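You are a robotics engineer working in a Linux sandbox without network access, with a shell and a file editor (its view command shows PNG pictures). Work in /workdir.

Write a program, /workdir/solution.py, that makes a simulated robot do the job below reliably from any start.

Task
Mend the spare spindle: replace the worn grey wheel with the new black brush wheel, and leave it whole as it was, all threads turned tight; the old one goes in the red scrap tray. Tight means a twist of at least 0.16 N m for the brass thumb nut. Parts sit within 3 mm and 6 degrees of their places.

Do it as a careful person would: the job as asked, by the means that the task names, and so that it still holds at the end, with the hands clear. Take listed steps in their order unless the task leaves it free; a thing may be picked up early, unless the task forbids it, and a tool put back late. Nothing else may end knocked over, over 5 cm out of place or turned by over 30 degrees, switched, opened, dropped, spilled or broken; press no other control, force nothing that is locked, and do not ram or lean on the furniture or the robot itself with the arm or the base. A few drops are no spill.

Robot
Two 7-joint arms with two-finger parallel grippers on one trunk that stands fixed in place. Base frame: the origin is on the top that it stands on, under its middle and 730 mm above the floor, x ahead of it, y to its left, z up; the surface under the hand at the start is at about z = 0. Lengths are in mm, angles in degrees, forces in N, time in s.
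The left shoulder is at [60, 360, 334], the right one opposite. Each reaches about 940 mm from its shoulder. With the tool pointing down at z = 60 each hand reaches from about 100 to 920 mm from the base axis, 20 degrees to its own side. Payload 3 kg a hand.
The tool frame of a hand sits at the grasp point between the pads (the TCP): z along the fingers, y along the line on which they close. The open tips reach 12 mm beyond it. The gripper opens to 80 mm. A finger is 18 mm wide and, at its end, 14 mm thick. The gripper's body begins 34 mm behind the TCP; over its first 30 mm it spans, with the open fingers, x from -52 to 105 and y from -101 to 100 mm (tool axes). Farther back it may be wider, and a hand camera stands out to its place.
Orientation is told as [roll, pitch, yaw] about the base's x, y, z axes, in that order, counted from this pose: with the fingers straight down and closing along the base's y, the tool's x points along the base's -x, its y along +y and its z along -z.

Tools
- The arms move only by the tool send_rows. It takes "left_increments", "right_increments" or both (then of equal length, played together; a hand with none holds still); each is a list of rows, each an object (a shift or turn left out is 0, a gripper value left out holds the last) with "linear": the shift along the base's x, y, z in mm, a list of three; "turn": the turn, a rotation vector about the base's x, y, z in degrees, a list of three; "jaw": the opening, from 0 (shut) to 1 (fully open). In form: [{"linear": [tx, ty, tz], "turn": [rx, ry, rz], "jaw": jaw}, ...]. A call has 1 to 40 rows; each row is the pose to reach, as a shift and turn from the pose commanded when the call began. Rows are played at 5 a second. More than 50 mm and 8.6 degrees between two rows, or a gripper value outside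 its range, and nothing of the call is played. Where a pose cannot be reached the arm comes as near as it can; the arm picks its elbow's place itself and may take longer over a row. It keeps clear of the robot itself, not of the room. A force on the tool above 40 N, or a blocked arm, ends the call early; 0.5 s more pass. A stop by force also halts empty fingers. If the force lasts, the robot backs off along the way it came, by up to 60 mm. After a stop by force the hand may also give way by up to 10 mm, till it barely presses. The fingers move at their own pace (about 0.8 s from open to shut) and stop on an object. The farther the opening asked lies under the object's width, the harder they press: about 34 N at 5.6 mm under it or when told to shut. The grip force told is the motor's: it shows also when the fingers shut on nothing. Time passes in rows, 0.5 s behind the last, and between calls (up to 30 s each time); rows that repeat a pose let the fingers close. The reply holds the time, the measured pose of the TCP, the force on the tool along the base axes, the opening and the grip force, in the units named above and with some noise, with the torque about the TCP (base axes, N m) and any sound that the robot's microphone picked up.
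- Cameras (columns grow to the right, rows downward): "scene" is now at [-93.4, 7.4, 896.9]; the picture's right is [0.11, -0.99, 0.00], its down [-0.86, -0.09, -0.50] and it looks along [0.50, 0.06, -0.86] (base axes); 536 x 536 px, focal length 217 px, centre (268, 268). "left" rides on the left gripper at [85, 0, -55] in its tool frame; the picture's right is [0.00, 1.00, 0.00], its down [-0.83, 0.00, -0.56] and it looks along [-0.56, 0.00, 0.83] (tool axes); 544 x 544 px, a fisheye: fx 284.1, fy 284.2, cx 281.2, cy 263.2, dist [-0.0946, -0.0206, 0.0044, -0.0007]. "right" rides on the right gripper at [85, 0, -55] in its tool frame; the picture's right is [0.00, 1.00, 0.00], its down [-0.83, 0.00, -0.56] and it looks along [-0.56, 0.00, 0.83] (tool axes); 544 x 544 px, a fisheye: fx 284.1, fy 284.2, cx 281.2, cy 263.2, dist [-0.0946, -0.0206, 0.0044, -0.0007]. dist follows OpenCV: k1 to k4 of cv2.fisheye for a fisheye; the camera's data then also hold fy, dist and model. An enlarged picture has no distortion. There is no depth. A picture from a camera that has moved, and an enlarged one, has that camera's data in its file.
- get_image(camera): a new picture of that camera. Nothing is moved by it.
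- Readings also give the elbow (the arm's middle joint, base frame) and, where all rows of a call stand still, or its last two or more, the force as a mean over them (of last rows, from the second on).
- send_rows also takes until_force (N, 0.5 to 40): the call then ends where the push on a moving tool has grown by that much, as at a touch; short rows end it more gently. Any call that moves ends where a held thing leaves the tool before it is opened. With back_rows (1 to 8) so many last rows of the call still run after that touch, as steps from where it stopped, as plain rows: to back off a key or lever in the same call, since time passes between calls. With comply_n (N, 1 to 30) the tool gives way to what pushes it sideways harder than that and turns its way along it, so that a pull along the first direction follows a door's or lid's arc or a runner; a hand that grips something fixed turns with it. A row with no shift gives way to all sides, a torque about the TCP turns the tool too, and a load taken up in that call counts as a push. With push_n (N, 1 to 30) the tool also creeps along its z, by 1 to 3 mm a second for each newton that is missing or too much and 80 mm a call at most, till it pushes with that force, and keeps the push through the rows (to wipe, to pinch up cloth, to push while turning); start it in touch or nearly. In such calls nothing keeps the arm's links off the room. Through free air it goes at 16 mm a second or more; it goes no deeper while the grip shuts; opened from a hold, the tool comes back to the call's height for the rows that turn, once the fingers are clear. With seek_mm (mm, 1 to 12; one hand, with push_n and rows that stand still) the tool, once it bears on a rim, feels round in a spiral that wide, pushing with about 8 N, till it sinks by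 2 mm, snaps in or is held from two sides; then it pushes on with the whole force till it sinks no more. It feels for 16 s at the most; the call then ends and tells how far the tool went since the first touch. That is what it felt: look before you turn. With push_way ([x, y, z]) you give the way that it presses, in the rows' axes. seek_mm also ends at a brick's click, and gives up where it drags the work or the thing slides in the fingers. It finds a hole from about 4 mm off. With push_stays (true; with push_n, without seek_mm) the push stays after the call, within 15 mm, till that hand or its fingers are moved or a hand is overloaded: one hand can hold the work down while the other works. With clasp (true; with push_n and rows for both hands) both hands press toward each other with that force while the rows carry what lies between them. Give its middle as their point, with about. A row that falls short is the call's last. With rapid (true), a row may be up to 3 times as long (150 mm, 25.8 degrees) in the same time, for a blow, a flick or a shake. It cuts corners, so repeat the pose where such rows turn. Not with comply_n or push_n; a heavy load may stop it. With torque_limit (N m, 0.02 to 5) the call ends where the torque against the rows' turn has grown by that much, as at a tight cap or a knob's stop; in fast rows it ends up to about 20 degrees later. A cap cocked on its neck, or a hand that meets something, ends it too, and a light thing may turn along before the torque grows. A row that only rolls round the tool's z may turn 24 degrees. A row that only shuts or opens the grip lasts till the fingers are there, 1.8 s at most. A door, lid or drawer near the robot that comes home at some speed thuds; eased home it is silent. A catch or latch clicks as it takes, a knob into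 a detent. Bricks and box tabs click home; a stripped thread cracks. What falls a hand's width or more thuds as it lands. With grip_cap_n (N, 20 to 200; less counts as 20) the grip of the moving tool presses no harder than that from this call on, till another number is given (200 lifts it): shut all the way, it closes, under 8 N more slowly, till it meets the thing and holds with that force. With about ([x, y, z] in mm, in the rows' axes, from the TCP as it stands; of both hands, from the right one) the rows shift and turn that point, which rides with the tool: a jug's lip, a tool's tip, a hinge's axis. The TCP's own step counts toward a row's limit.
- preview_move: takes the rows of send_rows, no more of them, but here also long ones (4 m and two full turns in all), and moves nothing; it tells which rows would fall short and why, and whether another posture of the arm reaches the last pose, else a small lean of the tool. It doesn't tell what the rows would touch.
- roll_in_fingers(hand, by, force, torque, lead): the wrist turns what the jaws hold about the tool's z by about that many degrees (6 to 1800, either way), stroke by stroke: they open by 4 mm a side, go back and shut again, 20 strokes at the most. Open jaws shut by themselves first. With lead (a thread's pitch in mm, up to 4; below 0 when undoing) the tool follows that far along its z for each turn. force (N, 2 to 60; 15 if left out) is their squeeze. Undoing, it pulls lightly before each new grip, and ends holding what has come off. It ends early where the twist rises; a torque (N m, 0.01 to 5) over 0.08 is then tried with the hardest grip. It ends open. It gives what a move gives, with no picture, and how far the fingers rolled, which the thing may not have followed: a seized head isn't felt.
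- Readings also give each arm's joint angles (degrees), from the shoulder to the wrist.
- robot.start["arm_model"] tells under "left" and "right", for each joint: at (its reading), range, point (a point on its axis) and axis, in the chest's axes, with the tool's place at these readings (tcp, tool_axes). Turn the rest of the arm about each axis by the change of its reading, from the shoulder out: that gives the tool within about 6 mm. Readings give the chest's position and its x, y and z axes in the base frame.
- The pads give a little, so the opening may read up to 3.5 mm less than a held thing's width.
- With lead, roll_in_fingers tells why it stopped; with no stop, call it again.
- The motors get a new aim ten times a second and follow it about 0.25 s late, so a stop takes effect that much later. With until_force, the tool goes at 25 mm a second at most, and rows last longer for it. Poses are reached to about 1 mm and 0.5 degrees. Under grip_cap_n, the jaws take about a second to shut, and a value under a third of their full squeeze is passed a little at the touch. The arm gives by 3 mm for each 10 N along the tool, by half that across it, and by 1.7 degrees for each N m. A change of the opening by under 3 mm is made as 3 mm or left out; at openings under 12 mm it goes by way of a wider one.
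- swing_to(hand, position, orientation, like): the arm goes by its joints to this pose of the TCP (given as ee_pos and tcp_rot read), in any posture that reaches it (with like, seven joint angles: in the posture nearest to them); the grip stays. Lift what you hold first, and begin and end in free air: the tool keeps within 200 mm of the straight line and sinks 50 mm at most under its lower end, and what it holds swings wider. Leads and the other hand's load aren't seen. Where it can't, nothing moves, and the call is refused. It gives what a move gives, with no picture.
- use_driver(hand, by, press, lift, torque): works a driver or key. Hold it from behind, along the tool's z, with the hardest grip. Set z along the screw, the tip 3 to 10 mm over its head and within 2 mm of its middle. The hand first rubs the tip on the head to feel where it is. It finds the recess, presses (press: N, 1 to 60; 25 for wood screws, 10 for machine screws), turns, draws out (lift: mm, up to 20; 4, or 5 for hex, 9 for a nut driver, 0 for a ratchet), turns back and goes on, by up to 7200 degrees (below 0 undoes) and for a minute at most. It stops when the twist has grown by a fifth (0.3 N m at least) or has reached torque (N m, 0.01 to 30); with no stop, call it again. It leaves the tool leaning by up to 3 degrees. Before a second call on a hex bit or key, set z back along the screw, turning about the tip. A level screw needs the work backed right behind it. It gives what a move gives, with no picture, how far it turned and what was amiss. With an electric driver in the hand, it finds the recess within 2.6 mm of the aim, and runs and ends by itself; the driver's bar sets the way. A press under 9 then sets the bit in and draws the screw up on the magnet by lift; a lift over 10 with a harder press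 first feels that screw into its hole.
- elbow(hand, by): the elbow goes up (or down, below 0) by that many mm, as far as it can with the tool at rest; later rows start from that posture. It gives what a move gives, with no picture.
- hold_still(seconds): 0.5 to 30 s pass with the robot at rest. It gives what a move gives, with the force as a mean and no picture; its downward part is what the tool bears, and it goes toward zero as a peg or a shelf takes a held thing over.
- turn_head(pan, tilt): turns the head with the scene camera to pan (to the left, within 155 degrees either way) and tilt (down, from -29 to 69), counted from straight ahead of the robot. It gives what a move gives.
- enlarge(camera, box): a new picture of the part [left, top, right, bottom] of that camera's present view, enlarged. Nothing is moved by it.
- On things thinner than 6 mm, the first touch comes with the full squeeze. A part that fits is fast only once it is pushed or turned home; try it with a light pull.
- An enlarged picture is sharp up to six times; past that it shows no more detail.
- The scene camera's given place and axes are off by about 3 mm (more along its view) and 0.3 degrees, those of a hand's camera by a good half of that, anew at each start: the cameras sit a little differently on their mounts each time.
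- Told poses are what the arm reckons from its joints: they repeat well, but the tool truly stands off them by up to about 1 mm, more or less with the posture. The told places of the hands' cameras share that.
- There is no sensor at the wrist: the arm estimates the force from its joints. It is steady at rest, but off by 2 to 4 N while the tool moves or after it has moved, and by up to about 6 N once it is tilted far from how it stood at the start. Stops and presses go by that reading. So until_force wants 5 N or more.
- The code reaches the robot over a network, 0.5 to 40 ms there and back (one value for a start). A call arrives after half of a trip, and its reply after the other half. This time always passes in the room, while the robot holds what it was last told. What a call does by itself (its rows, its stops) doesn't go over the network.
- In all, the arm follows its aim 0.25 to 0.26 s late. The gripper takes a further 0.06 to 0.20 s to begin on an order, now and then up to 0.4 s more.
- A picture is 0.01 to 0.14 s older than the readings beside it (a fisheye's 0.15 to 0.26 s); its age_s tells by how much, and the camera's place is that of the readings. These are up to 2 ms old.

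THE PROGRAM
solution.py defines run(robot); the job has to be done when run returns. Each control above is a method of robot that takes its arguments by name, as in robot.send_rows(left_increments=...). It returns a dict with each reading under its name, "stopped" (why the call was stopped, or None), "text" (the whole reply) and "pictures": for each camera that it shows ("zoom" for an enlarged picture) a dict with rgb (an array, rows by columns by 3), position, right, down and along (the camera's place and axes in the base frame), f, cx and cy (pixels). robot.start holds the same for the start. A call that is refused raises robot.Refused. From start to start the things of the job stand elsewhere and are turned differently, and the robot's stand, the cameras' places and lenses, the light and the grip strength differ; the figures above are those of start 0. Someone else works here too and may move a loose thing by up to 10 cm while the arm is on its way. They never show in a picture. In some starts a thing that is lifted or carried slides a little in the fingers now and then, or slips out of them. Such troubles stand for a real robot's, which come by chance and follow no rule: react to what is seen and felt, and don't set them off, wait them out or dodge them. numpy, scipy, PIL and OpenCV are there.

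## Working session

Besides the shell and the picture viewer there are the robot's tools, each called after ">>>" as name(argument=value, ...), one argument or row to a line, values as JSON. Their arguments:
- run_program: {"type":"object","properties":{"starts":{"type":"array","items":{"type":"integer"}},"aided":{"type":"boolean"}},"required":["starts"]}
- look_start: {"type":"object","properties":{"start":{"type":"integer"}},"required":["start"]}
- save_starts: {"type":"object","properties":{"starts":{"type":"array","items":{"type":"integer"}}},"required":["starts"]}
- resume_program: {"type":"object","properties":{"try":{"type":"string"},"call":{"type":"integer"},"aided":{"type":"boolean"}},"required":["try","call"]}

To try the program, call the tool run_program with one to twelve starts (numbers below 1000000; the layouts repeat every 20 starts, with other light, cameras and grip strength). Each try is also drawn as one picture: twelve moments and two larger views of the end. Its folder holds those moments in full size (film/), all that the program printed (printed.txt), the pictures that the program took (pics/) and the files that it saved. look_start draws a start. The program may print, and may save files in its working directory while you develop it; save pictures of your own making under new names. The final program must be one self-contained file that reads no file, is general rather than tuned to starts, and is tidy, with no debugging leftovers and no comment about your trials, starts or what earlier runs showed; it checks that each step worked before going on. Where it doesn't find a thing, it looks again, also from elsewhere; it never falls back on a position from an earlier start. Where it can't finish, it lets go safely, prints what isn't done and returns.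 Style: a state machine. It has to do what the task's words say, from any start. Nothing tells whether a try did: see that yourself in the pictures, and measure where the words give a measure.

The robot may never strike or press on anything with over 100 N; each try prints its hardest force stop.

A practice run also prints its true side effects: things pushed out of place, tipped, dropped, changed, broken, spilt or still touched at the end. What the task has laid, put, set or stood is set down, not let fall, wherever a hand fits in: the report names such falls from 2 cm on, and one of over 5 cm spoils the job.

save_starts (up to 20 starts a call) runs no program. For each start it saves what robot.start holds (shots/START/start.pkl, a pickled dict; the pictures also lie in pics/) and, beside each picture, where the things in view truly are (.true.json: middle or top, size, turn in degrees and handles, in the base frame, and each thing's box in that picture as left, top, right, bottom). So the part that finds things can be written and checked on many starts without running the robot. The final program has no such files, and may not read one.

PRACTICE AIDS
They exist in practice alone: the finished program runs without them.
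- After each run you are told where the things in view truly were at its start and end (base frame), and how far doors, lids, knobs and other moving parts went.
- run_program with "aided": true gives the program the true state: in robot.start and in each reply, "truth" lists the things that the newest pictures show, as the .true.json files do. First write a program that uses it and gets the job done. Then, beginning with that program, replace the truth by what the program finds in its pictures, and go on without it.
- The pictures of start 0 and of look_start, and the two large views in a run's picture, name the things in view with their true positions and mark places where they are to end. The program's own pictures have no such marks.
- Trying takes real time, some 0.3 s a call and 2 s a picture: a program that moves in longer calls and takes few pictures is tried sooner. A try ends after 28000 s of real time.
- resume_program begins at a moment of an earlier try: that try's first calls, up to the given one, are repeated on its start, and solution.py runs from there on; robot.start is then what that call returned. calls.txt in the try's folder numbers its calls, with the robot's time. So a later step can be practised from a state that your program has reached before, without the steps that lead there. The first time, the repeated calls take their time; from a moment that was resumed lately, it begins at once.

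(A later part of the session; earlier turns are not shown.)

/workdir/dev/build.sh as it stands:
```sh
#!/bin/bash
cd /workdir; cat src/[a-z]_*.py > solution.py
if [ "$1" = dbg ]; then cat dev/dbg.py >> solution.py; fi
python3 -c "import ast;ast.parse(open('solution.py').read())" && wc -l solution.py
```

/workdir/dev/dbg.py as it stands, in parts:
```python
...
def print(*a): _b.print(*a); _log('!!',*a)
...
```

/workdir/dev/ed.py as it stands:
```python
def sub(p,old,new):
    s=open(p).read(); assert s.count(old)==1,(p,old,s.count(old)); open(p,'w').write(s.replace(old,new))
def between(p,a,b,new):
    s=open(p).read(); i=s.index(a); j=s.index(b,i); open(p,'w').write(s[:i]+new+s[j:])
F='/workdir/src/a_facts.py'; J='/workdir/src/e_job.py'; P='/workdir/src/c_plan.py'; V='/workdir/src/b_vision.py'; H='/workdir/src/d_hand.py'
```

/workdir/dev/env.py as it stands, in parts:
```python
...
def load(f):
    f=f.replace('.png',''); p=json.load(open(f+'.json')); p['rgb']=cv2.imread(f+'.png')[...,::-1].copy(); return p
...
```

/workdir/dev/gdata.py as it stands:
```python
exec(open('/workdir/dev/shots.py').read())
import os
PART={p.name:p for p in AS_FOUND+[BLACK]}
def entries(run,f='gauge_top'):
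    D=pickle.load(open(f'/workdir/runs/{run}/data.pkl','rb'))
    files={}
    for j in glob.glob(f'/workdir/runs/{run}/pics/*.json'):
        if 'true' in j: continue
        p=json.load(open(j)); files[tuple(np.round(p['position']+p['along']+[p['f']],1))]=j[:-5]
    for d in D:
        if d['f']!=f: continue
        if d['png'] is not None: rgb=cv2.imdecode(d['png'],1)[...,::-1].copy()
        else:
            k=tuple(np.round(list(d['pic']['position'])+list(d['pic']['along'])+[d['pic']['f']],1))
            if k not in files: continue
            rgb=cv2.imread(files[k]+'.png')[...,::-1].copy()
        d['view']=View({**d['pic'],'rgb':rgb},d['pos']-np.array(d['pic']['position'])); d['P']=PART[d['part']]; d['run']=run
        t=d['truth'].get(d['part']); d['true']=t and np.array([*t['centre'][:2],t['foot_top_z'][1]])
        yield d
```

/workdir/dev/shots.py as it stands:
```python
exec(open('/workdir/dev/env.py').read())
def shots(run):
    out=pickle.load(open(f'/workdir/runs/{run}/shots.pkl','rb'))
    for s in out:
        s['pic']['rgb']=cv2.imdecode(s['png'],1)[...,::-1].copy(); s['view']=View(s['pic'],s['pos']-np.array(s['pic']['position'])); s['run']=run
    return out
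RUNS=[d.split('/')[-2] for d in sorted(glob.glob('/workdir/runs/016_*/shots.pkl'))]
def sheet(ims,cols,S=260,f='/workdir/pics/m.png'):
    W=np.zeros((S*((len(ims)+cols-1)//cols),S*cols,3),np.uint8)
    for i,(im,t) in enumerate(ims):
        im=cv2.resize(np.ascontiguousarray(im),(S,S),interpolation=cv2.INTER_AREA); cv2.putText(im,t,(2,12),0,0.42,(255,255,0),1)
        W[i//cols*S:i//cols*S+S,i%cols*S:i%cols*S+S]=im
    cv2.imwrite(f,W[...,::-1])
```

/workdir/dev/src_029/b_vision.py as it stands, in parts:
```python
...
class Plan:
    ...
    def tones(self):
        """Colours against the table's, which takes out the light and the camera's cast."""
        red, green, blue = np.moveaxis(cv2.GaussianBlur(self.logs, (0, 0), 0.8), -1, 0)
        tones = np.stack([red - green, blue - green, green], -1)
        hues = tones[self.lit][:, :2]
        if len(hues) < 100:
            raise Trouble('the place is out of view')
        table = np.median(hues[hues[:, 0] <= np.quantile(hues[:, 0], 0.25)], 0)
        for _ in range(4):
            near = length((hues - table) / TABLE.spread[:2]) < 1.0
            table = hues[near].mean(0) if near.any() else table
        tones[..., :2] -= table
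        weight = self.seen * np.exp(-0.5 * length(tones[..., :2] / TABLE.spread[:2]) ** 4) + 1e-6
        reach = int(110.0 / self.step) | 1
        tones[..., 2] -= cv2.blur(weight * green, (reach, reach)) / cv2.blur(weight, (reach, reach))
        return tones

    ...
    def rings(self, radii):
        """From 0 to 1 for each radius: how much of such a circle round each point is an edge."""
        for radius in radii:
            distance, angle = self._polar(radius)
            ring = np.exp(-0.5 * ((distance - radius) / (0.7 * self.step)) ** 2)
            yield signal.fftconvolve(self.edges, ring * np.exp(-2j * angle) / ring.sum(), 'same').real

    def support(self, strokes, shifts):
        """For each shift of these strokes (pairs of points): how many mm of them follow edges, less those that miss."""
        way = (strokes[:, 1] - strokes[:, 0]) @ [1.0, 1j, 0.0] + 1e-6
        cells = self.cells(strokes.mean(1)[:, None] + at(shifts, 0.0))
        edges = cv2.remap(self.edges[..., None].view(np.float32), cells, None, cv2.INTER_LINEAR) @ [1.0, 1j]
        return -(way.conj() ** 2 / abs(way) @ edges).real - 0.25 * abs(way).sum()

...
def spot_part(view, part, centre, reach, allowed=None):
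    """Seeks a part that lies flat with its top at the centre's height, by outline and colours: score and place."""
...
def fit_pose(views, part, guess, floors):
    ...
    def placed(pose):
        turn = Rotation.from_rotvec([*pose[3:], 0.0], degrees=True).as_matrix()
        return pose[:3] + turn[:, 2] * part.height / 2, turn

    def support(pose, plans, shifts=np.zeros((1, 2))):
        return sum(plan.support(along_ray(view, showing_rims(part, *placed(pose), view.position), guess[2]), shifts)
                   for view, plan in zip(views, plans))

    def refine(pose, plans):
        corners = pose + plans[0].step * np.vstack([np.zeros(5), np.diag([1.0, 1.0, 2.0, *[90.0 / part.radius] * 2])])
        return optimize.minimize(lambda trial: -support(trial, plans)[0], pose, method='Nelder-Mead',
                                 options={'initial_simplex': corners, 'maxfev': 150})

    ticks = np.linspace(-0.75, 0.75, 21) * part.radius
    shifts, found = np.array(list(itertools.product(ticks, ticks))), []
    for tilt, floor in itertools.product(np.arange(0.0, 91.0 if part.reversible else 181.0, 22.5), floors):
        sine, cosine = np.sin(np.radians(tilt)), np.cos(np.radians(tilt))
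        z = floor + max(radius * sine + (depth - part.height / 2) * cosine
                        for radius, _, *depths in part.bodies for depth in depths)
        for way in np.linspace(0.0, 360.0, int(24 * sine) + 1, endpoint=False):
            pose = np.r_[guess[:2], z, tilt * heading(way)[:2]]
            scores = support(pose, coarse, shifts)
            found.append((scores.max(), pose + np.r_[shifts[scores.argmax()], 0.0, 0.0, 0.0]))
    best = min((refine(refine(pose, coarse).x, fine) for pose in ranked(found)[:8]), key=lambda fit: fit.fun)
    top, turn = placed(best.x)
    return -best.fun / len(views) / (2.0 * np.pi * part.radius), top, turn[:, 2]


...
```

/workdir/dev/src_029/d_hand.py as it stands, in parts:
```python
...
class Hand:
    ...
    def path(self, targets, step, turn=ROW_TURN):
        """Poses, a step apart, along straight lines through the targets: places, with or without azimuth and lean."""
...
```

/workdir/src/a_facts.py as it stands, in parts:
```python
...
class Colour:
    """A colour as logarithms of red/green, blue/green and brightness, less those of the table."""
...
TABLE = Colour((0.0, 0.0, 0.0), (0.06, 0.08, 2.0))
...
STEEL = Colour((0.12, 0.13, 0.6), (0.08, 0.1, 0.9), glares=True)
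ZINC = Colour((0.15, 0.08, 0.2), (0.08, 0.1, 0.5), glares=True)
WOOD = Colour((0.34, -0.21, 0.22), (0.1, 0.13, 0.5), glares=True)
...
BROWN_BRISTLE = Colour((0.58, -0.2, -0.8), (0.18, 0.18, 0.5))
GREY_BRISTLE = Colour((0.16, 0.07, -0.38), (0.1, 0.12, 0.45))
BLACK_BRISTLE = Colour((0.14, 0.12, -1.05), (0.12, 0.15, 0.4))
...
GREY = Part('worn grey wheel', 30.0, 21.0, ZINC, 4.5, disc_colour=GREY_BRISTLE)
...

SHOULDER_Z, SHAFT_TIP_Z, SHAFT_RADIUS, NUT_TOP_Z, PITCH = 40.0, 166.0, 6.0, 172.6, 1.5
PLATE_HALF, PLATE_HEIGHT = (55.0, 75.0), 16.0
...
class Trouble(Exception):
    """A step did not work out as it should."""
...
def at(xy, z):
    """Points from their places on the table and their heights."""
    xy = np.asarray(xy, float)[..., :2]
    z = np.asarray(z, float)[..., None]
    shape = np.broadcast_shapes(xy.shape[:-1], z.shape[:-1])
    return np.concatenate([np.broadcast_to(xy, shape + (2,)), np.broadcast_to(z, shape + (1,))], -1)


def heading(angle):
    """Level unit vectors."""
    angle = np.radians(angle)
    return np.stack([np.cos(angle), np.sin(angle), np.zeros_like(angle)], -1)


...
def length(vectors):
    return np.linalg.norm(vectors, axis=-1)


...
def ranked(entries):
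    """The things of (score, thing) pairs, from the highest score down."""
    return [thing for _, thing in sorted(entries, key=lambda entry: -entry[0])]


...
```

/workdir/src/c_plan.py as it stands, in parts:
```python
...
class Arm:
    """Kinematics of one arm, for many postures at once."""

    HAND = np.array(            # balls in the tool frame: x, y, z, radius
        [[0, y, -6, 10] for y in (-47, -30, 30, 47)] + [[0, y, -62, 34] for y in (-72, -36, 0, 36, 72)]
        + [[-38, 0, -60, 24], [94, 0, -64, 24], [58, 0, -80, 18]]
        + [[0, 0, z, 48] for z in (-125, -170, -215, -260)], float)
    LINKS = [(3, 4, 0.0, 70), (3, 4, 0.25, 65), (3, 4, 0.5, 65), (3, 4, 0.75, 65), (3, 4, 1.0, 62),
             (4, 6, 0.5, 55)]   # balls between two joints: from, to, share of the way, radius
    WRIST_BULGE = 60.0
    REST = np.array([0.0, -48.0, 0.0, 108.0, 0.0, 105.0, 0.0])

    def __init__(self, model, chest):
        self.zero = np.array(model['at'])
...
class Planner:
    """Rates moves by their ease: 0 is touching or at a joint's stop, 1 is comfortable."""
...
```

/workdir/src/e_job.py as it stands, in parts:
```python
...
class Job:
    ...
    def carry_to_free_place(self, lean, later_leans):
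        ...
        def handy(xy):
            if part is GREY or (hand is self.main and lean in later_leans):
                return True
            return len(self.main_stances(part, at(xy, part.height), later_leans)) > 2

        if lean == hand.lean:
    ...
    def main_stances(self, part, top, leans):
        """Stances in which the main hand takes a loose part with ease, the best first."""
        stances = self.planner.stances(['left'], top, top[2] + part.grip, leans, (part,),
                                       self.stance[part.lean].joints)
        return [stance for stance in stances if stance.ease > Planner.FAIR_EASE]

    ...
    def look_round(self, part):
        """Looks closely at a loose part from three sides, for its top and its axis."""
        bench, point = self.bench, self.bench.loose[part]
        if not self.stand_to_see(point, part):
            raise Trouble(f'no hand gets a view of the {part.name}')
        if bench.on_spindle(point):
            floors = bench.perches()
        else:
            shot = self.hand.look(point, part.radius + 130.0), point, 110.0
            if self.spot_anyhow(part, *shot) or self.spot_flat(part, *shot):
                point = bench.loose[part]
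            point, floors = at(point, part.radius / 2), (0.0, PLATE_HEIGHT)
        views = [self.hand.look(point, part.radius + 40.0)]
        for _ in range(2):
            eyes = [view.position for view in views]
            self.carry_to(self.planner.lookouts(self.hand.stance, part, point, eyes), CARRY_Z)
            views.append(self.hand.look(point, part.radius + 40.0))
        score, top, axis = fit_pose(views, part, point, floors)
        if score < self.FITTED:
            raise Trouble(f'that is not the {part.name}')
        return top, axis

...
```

```bash
cd /workdir && python3 dev/tplan.py > /tmp/plan_before.txt; python3 - <<'E'
exec(open('dev/ed.py').read())
between(V,"    shifts, found = np.array(list(itertools.product(ticks, ticks))), []","    top, turn = placed(best.x)",'''    shifts, hopefuls = np.array(list(itertools.product(ticks, ticks))), []
    for tilt in np.arange(0.0, 91.0 if part.reversible else 181.0, 22.5):
        sine, cosine, found = np.sin(np.radians(tilt)), np.cos(np.radians(tilt)), []
        z = max(radius * sine + (depth - part.height / 2) * cosine
                for radius, _, *depths in part.bodies for depth in depths)
        for floor, way in itertools.product(floors, np.linspace(0.0, 360.0, int(24 * sine) + 1, endpoint=False)):
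            pose = np.r_[guess[:2], floor + z, tilt * heading(way)[:2]]
            scores = support(pose, coarse, shifts)
            found.append((scores.max(), pose + np.r_[shifts[scores.argmax()], 0.0, 0.0, 0.0]))
        hopefuls += ranked(found)[:2]
    best = min((refine(refine(pose, coarse).x, fine) for pose in hopefuls), key=lambda fit: fit.fun)
''')
sub(J,"        if score < self.FITTED:\n","        if score < (0.8 if part.disc_colour else 1.0) * self.FITTED:\n")
sub(P,'''        + [[-38, 0, -60, 24],''','''        + [[0, y, -88, 30] for y in (-76, 76)] + [[-38, 0, -60, 24],''')
sub(F,"40.0, 166.0, 6.0, 172.6, 1.5","40.0, 166.0, 6.0, 172.6, 1.75")
sub(J,'''            return len(self.main_stances(part, at(xy, part.height), later_leans)) > 2
''','''            stances = self.main_stances(part, at(xy, part.height), later_leans)
            return sum(stance.ease > 1.5 * Planner.FAIR_EASE for stance in stances) > 2
''')
E
python3 dev/tplan.py > /tmp/plan_after.txt; diff /tmp/plan_before.txt /tmp/plan_after.txt | grep -v '^[0-9-]' | sed 's/ [0-9.]*s$//' | sort -k2,2n -s | awk '{print}' | cut -c1-170 | grep -v '^[<>]       ' | head -50
```

```text
<  [ 266. -360.  857.]
<  [ 255. -360.  901.]
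<  [  26. -360.  738.]]
< 0 start -0.6 1.6 nut l az-90 l0 e1.07  tilt l az-180 l47 e1.60  black l az-110 l47 e0.80  any l az170 l47 e0.82 routes [1, 1, 1, 1, 1, 2]
>  [ 234. -360.  755.]
>  [ 278. -360.  814.]
>  [-119. -360.  607.]]
> 0 start -0.6 1.6 nut l az-90 l0 e1.07  tilt l az-180 l47 e1.60  black l az-110 l47 e0.80  any l az170 l47 e0.82 routes [1, 1, 1, 1, 1, 2]
< 1 start 1.6 1.6 nut l az-60 l0 e1.52  tilt l az-130 l47 e1.60  black l az-180 l47 e1.53  any l az-180 l47 e1.53 routes [1, 1, 1, 1, 1, 1]
> 1 start 1.6 1.6 nut l az-60 l0 e1.52  tilt l az-130 l47 e1.60  black l az-180 l47 e1.53  any l az-180 l47 e1.53 routes [1, 1, 1, 1, 1, 1]
< 2 start 1.6 1.6 nut l az-70 l0 e1.60  tilt l az-180 l47 e1.60  black l az-150 l47 e1.57  any l az-170 l47 e1.60 routes [1, 1, 1, 1, 2, 2]
> 2 start 1.6 1.6 nut l az-70 l0 e1.60  tilt l az-180 l47 e1.60  black l az-150 l47 e1.57  any l az-170 l47 e1.60 routes [1, 1, 1, 1, 2, 2]
< 3 start 1.6 1.6 nut l az-70 l0 e1.60  tilt l az-180 l47 e1.60  black l az-130 l47 e0.90  any r az-180 l25 e1.60 routes [1, 1, 1, 1, 2, 1]
> 3 start 1.6 1.6 nut l az-70 l0 e1.60  tilt l az-180 l47 e1.60  black l az-130 l47 e0.86  any r az-180 l25 e1.60 routes [1, 1, 1, 1, 2, 1]
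< 4 start 1.6 1.6 nut l az-70 l0 e1.60  tilt l az-180 l47 e1.60  black l az170 l47 e1.60  any l az170 l47 e1.60 routes [1, 1, 1, 1, 2, 2]
> 4 start 1.6 1.6 nut l az-70 l0 e1.60  tilt l az-180 l47 e1.60  black l az170 l47 e1.60  any l az170 l47 e1.60 routes [1, 1, 1, 1, 2, 2]
< 5 start 1.6 -0.5 nut l az-50 l0 e1.02  tilt l az70 l47 e1.60  black l az120 l47 e0.91  any l az140 l25 e1.60 routes [1, 1, 1, 1, 1, 1]
> 5 start 1.6 -0.5 nut l az-50 l0 e1.02  tilt l az80 l47 e1.60  black l az120 l47 e0.91  any l az140 l25 e1.60 routes [1, 1, 1, 1, 1, 1]
< 6 start 1.6 1.6 nut l az-90 l0 e0.52  tilt l az-180 l47 e1.60  black l az-150 l47 e1.26  any l az-160 l25 e1.51 routes [1, 1, 1, 1, 2, 2]
> 6 start 1.6 1.6 nut l az-90 l0 e0.50  tilt l az-180 l47 e1.60  black l az-150 l47 e1.26  any l az-160 l25 e1.51 routes [1, 1, 1, 1, 2, 2]
< 7 start 1.6 1.6 nut l az-70 l0 e1.60  tilt l az-130 l47 e1.60  black l az160 l47 e1.51  any l az160 l47 e1.51 routes [1, 1, 1, 1, 2, 2]
> 7 start 1.6 1.6 nut l az-70 l0 e1.60  tilt l az-130 l47 e1.60  black l az160 l47 e1.51  any l az160 l47 e1.51 routes [1, 1, 1, 1, 2, 2]
< 9 start 1.6 1.6 nut l az-50 l0 e1.52  tilt l az-180 l47 e1.60  black l az120 l47 e1.60  any l az120 l25 e1.60 routes [1, 1, 1, 1, 1, 1]
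> 9 start 1.6 1.6 nut l az-50 l0 e1.52  tilt l az-180 l47 e1.60  black l az120 l47 e1.60  any l az120 l25 e1.60 routes [1, 1, 1, 1, 1, 1]
< 11 start 1.6 1.6 nut l az-70 l0 e1.60  tilt l az-180 l47 e1.60  black l az-180 l47 e1.60  any l az-180 l47 e1.60 routes [1, 1, 1, 1, 2, 2]
> 11 start 1.6 1.6 nut l az-70 l0 e1.60  tilt l az-180 l47 e1.60  black l az-180 l47 e1.60  any l az-180 l47 e1.60 routes [1, 1, 1, 1, 2, 2]
< 12 start -0.7 0.3 nut l az-50 l0 e1.02  tilt l az-180 l47 e1.60  black l az-150 l47 e0.66  any l az-150 l47 e0.66 routes [1, 1, 1, 1, 1, 1]
> 12 start -0.7 0.3 nut l az-50 l0 e1.02  tilt l az-180 l47 e1.60  black l az-150 l47 e0.66  any l az-150 l47 e0.66 routes [1, 1, 1, 1, 1, 1]
< 14 start -1.1 1.5 nut l az-70 l0 e1.60  tilt l az-150 l47 e1.60  black l az130 l47 e1.46  any l az140 l25 e1.51 routes [1, 1, 1, 1, 1, 1]
> 14 start -1.1 1.5 nut l az-70 l0 e1.60  tilt l az-150 l47 e1.60  black l az130 l47 e1.41  any l az140 l25 e1.51 routes [1, 1, 1, 1, 1, 1]
< 17 start 1.6 1.6 nut l az-90 l0 e0.51  tilt l az-180 l47 e1.60  black NONE  any l az-160 l25 e1.33 routes [1, 1, 1, '-', 2]
> 17 start 1.6 1.6 nut l az-90 l0 e0.50  tilt l az-180 l47 e1.60  black NONE  any l az-160 l25 e1.33 routes [1, 1, 1, '-', 2]
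< 18 start 1.6 1.6 nut l az-70 l0 e1.60  tilt l az-180 l47 e1.60  black l az-140 l47 e0.83  any l az150 l25 e1.60 routes [1, 1, 1, 1, 1, 2]
> 18 start 1.6 1.6 nut l az-70 l0 e1.60  tilt l az-180 l47 e1.60  black l az-140 l47 e0.83  any l az150 l25 e1.60 routes [1, 1, 1, 1, 1, 2]
< 19 start 1.6 1.6 nut l az-70 l0 e1.60  tilt l az-130 l47 e1.60  black l az-170 l47 e0.65  any r az-140 l47 e1.17 routes [1, 1, 1, 1, 2, 2]
> 19 start 1.6 1.6 nut l az-70 l0 e1.60  tilt l az-130 l47 e1.60  black l az-170 l47 e0.65  any r az-140 l47 e1.17 routes [1, 1, 1, 1, 2, 2]
```

```bash
cd /workdir && cat > dev/tlevel.py <<'E'
exec(open('/workdir/dev/gdata.py').read())
Old=Plan
class New(Plan):
    @cached_property
    def tones(self):
        red, green, blue = np.moveaxis(cv2.GaussianBlur(self.logs, (0, 0), 0.8), -1, 0)
        tones = np.stack([red - green, blue - green, green], -1)
        hues = tones[self.lit][:, :2]
        if len(hues) < 100: raise Trouble('the place is out of view')
        table = np.median(hues[hues[:, 0] <= np.quantile(hues[:, 0], 0.25)], 0)
        for _ in range(4):
            near = length((hues - table) / TABLE.spread[:2]) < 1.0
            table = hues[near].mean(0) if near.any() else table
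        tones[..., :2] -= table
        weight = self.seen * np.exp(-0.5 * length(tones[..., :2] / TABLE.spread[:2]) ** 4) + 1e-6
        reach = int(110.0 / self.step) | 1
        tones[..., 2] -= np.average(green, weights=weight)
        tones[..., 2] -= cv2.blur(weight * tones[..., 2], (reach, reach)) / (cv2.blur(weight, (reach, reach)) + 0.1)
        return tones
res=[]
for run in sorted(glob.glob('/workdir/runs/02[78]_start*')+glob.glob('/workdir/runs/033_start*'))[int(sys.argv[1])::2]:
    for d in entries(run.split('/')[-1],'spot_part'):
        if d['true'] is None or length(d['out'][1]-d['true'])>6: continue
        sc=[]
        for Plan in(Old,New): sc.append(spot_part(d['view'],d['P'],d['true'],min(d['args'][0],160),lambda p:length(p-d['true'])<8)[0])
        res.append((d['part'],*sc,d['run'],d['call']))
pickle.dump(res,open(f'/tmp/lv{sys.argv[1]}.pkl','wb'))
E
export OMP_NUM_THREADS=1 OPENBLAS_NUM_THREADS=1; time (python3 dev/tlevel.py 0 & python3 dev/tlevel.py 1; wait); python3 - <<'E'
import pickle,numpy as np
np.set_printoptions(precision=2,suppress=True,linewidth=200)
R=sum((pickle.load(open(f'/tmp/lv{k}.pkl','rb')) for k in(0,1)),[])
for p in sorted({r[0] for r in R}):
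    a=np.array([r[1:3] for r in R if r[0]==p]); print(p,len(a),'old',np.sort(a[:,0])[:7],'new',np.sort(a[:,1])[:7],'med',np.median(a,0))
E
```

```text
black brush wheel 57 old [0.   0.77 0.79 0.8  0.86 0.87 0.88] new [0.   0.77 0.78 0.78 0.85 0.86 0.87] med [0.94 0.94]
brass thumb nut 56 old [0.61 0.75 0.85 0.86 0.87 0.87 0.87] new [0.61 0.75 0.85 0.86 0.87 0.87 0.87] med [0.95 0.95]
brown brush wheel 60 old [0.54 0.71 0.77 0.82 0.83 0.84 0.86] new [0.53 0.71 0.77 0.82 0.83 0.84 0.85] med [0.93 0.93]
calico mop 55 old [0.76 0.78 0.79 0.8  0.8  0.81 0.81] new [0.74 0.76 0.78 0.79 0.8  0.8  0.81] med [0.91 0.91]
clamp flange 69 old [0.52 0.57 0.74 0.77 0.91 0.92 0.92] new [0.52 0.57 0.73 0.77 0.91 0.92 0.92] med [0.97 0.97]
red spacer 56 old [0.49 0.63 0.64 0.77 0.78 0.83 0.84] new [0.48 0.62 0.63 0.77 0.78 0.82 0.84] med [0.95 0.95]
worn grey wheel 79 old [0.21 0.21 0.33 0.33 0.4  0.44 0.47] new [0.31 0.34 0.34 0.36 0.39 0.39 0.41] med [0.85 0.68]
real	0m57.869s
user	1m34.271s
sys	0m8.249s
```

```bash
cd /workdir && python3 - <<'E'
s=open('dev/tlevel.py').read(); s=s[:s.index('res=[]')]+'''
res=[]
for run in sorted(glob.glob('/workdir/runs/02[3-9]_start*')+glob.glob('/workdir/runs/033_start*'))[int(sys.argv[1])::2]:
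    if not os.path.exists(run+'/data.pkl'): continue
    last=None
    try:
      for d in entries(run.split('/')[-1],'spot_part'):
        if d['P'] is not GREY or d['true'] is None or length((d['out'][1]-d['true'])[:2])>6 or d['call']==last or d['truth'][d['part']]['tilt']>5: continue
        last=d['call']; plan=New(d['view'],d['true'],min(d['args'][0],160)+74,0.7); r=length(plan.points-d['true'])
        res.append((plan.tones[(r>8.5)&(r<19)],plan.tones[(r>29)&(r<42)],d['run'],d['call'],max(next(plan.rings((21,)))[r<2]),max(next(plan.rings((6.5,)))[r<2])))
    except Exception as e: print(run,e)
pickle.dump(res,open(f'/tmp/lv{sys.argv[1]}.pkl','wb'))
'''
open('dev/tlevel2.py','w').write(s)
import pickle
R=sum((pickle.load(open(f'/tmp/lv{k}.pkl','rb')) for k in(0,1)),[]); print([r for r in R if r[1]<0.1])
E
export OMP_NUM_THREADS=1 OPENBLAS_NUM_THREADS=1; (python3 dev/tlevel2.py 0 & python3 dev/tlevel2.py 1; wait); python3 - <<'E'
import pickle,numpy as np
np.set_printoptions(precision=2,suppress=True,linewidth=200)
R=sum((pickle.load(open(f'/tmp/lv{k}.pkl','rb')) for k in(0,1)),[]); print(len(R))
for i,n in enumerate(('hub','disc')):
    m=np.array([r[i].mean(0) for r in R]); s=np.array([r[i].std(0) for r in R]); print(n,np.quantile(m,[0,.05,.5,.95,1],0).T.tolist().__repr__()[:0],'\n',np.quantile(m,[0,.05,.5,.95,1],0).T,'within',np.median(s,0))
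print(np.quantile([r[4:] for r in R],[0,.05,.5,1],0).T)
E
```

```text
[('black brush wheel', np.float64(0.0), np.float64(0.0), '033_start241', 16)]
72
hub  
 [[ 0.14  0.15  0.16  0.18  0.18]
 [ 0.03  0.06  0.09  0.1   0.11]
 [-1.02 -0.96 -0.5  -0.26 -0.15]] within [0.01 0.01 0.08]
disc  
 [[ 0.14  0.16  0.18  0.2   0.25]
 [ 0.05  0.06  0.07  0.08  0.09]
 [-1.06 -0.91 -0.6  -0.43 -0.36]] within [0.06 0.01 0.23]
[[0.25 0.35 0.68 0.84]
 [0.24 0.92 0.98 0.99]]
```

```bash
cd /workdir && python3 - <<'E'
exec(open('dev/ed.py').read())
sub(V,'''        tones[..., 2] -= cv2.blur(weight * green, (reach, reach)) / cv2.blur(weight, (reach, reach))
''','''        tones[..., 2] -= np.average(green, weights=weight)
        tones[..., 2] -= cv2.blur(weight * tones[..., 2], (reach, reach)) / (cv2.blur(weight, (reach, reach)) + 0.1)
''')
sub(F,"ZINC = Colour((0.15, 0.08, 0.2), (0.08, 0.1, 0.5), glares=True)","ZINC = Colour((0.16, 0.09, -0.35), (0.08, 0.1, 0.7), glares=True)")
sub(F,"GREY_BRISTLE = Colour((0.16, 0.07, -0.38), (0.1, 0.12, 0.45))","GREY_BRISTLE = Colour((0.17, 0.07, -0.55), (0.1, 0.12, 0.5))")
E
export OMP_NUM_THREADS=1 OPENBLAS_NUM_THREADS=1; (python3 dev/tlevel.py 0 & python3 dev/tlevel.py 1; wait); python3 - <<'E'
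import pickle,numpy as np
np.set_printoptions(precision=2,suppress=True,linewidth=200)
R=sum((pickle.load(open(f'/tmp/lv{k}.pkl','rb')) for k in(0,1)),[])
for p in ['worn grey wheel']:
    a=np.array([r[1:3] for r in R if r[0]==p]); print(p,len(a),'new',np.sort(a[:,1])[:12],'med',np.median(a,0))
print(sorted([r for r in R if r[1]<0.6],key=lambda r:r[1]))
E
cat dev/tsv2.py | head -40
```

```text
worn grey wheel 79 new [0.63 0.65 0.66 0.66 0.7  0.7  0.71 0.71 0.73 0.73 0.73 0.75] med [0.88 0.88]
[('black brush wheel', np.float64(0.0), np.float64(0.0), '033_start241', 16), ('red spacer', np.float64(0.4849557807729787), np.float64(0.4849557807729787), '033_start246', 303), ('clamp flange', np.float64(0.5225643284129451), np.float64(0.5225643284129451), '033_start254', 419), ('brown brush wheel', np.float64(0.5321834776588122), np.float64(0.5321834776588122), '033_start257', 398), ('clamp flange', np.float64(0.5730929358299596), np.float64(0.5730929358299596), '028_start206', 116)]
exec(open('/workdir/dev/shots.py').read())
for s in (44,188,182,164,117,110,157,121,105,113,119,107):
    fs=pics(f'026_start{s}'); T=layout(s); V=[View(load(f)) for f in fs]; t=time.time()
    sp=np.array(T['brass thumb nut']['centre']); b=np.array(T['black brush wheel']['centre']); tr=np.array(T['spindle scrap']['top']); L=T['leaflet']
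    B=Bench(); B.far_edge,B.left_edge,B.right_edge=sp[0]+455,sp[1]+625,sp[1]-620
    B.leaflet=np.array(L['centre'][:2])-96.5*heading(L['yaw']+90.)[:2]; B.leaflet_yaw=L['yaw']+90
    print(s,end=' ')
    for k in (0,4,8):
        sc,p,y=spot_tray(V[k],np.array([350.,0,15]),600); print('| tray %.2f %3d'%(sc,length((p-tr)[:2])),end=' ')
        tiles=[(V[k+1+i],np.array([330.,y,0]),400.) for i,y in enumerate((-130.,260.,-480.))]
        sc,p=max((spot_spindle(*t,lambda q:B.off_room(at(q,0.))>30) for t in tiles),key=lambda e:e[0]); print('sp %.2f %3d'%(sc,length((p-sp)[:2])),end=' ')
        r=[spot_part(v,BLACK,at(c,30.),re,lambda q:(B.off_room(at(q,0.))>-10)&(length(q[:,:2]-sp[:2])>80)) for v,c,re in tiles]
        sc,p=max(r,key=lambda e:e[0]); print('blk %.2f %3d'%(sc,length((p-b)[:2])),'fp %.2f'%max([0]+[a for a,q in r if length((q-b)[:2])>30]),end=' ')
    print('%.1fs'%(time.time()-t))
```

```bash
cd /workdir && grep 'spot_part #1[0-9] ' runs/033_start241/log.txt | cut -c1-140; python3 dev/tsv2.py
```

```text
    spot_part #16 black brush wheel 0.95 [ 195.5 -198.3   30. ] err [ 4.5 -0.3  0. ] tilt 0 0.5s
44 | tray 0.45   7 sp 0.48   9 blk 0.90   7 fp 0.11 | tray 0.98   2 sp 0.86   6 blk 0.85   3 fp 0.05 | tray 0.75  11 sp 0.80   4 blk 0.92   2 fp 0.09 9.9s
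188 | tray 0.54  13 sp 0.74   4 blk 0.91   4 fp 0.11 | tray 0.98   7 sp 0.89  10 blk 0.80   8 fp 0.12 | tray 0.77   7 sp 0.84   2 blk 0.96   0 fp 0.24 9.4s
182 | tray 0.79  11 sp 0.45   6 blk 0.77   4 fp 0.07 | tray 0.76   5 sp 0.87   1 blk 0.82   4 fp 0.10 | tray 0.73   7 sp 0.95   1 blk 0.89   0 fp 0.13 9.6s
164 | tray 0.77   2 sp 0.91   4 blk 0.93   4 fp 0.05 | tray 0.96   4 sp 0.84   2 blk 0.86   4 fp 0.09 | tray 0.81   3 sp 0.58   1 blk 0.86   1 fp 0.04 9.8s
117 | tray 0.82   6 sp 0.96   2 blk 0.89   1 fp 0.05 | tray 0.97   5 sp 0.83   0 blk 0.83   1 fp 0.05 | tray 0.83   6 sp 0.84   3 blk 0.96   3 fp 0.08 9.6s
110 | tray 0.88   8 sp 0.96   0 blk 0.86   0 fp 0.12 | tray 0.97   3 sp 0.86   3 blk 0.78   5 fp 0.07 | tray 0.82   2 sp 0.83   0 blk 0.96   1 fp 0.10 9.1s
157 | tray 0.92   3 sp 0.95   3 blk 0.90   4 fp 0.08 | tray 0.95   3 sp 0.82   2 blk 0.79   3 fp 0.07 | tray 0.85   7 sp 0.80   3 blk 0.91   1 fp 0.11 9.0s
121 | tray 0.78   1 sp 0.84   2 blk 0.95   3 fp 0.09 | tray 0.94   4 sp 0.89   1 blk 0.83   1 fp 0.15 | tray 0.74   5 sp 0.93   4 blk 0.98   3 fp 0.16 9.0s
105 | tray 0.80   5 sp 0.82   3 blk 0.97   3 fp 0.08 | tray 0.97   4 sp 0.89   1 blk 0.86   1 fp 0.26 | tray 0.74   6 sp 0.86   5 blk 0.91   3 fp 0.26 8.6s
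113 | tray 0.81   7 sp 0.95   3 blk 0.93   3 fp 0.05 | tray 0.96  10 sp 0.83   5 blk 0.87   7 fp 0.07 | tray 0.79   3 sp 0.85   1 blk 0.91   1 fp 0.10 9.7s
119 | tray 0.84   4 sp 0.86   4 blk 0.92   5 fp 0.06 | tray 0.96   3 sp 0.85   2 blk 0.79   0 fp 0.05 | tray 0.82   5 sp 0.82   4 blk 0.97   3 fp 0.11 8.9s
107 | tray 0.91   4 sp 0.92   6 blk 0.94   5 fp 0.05 | tray 0.96   2 sp 0.85   0 blk 0.86   0 fp 0.05 | tray 0.78   6 sp 0.84   1 blk 0.95   2 fp 0.13 9.2s
```

```bash
cd /workdir && dev/build.sh dbg && cat dev/x_slip3.py >> solution.py
```

```text
1926 solution.py
```

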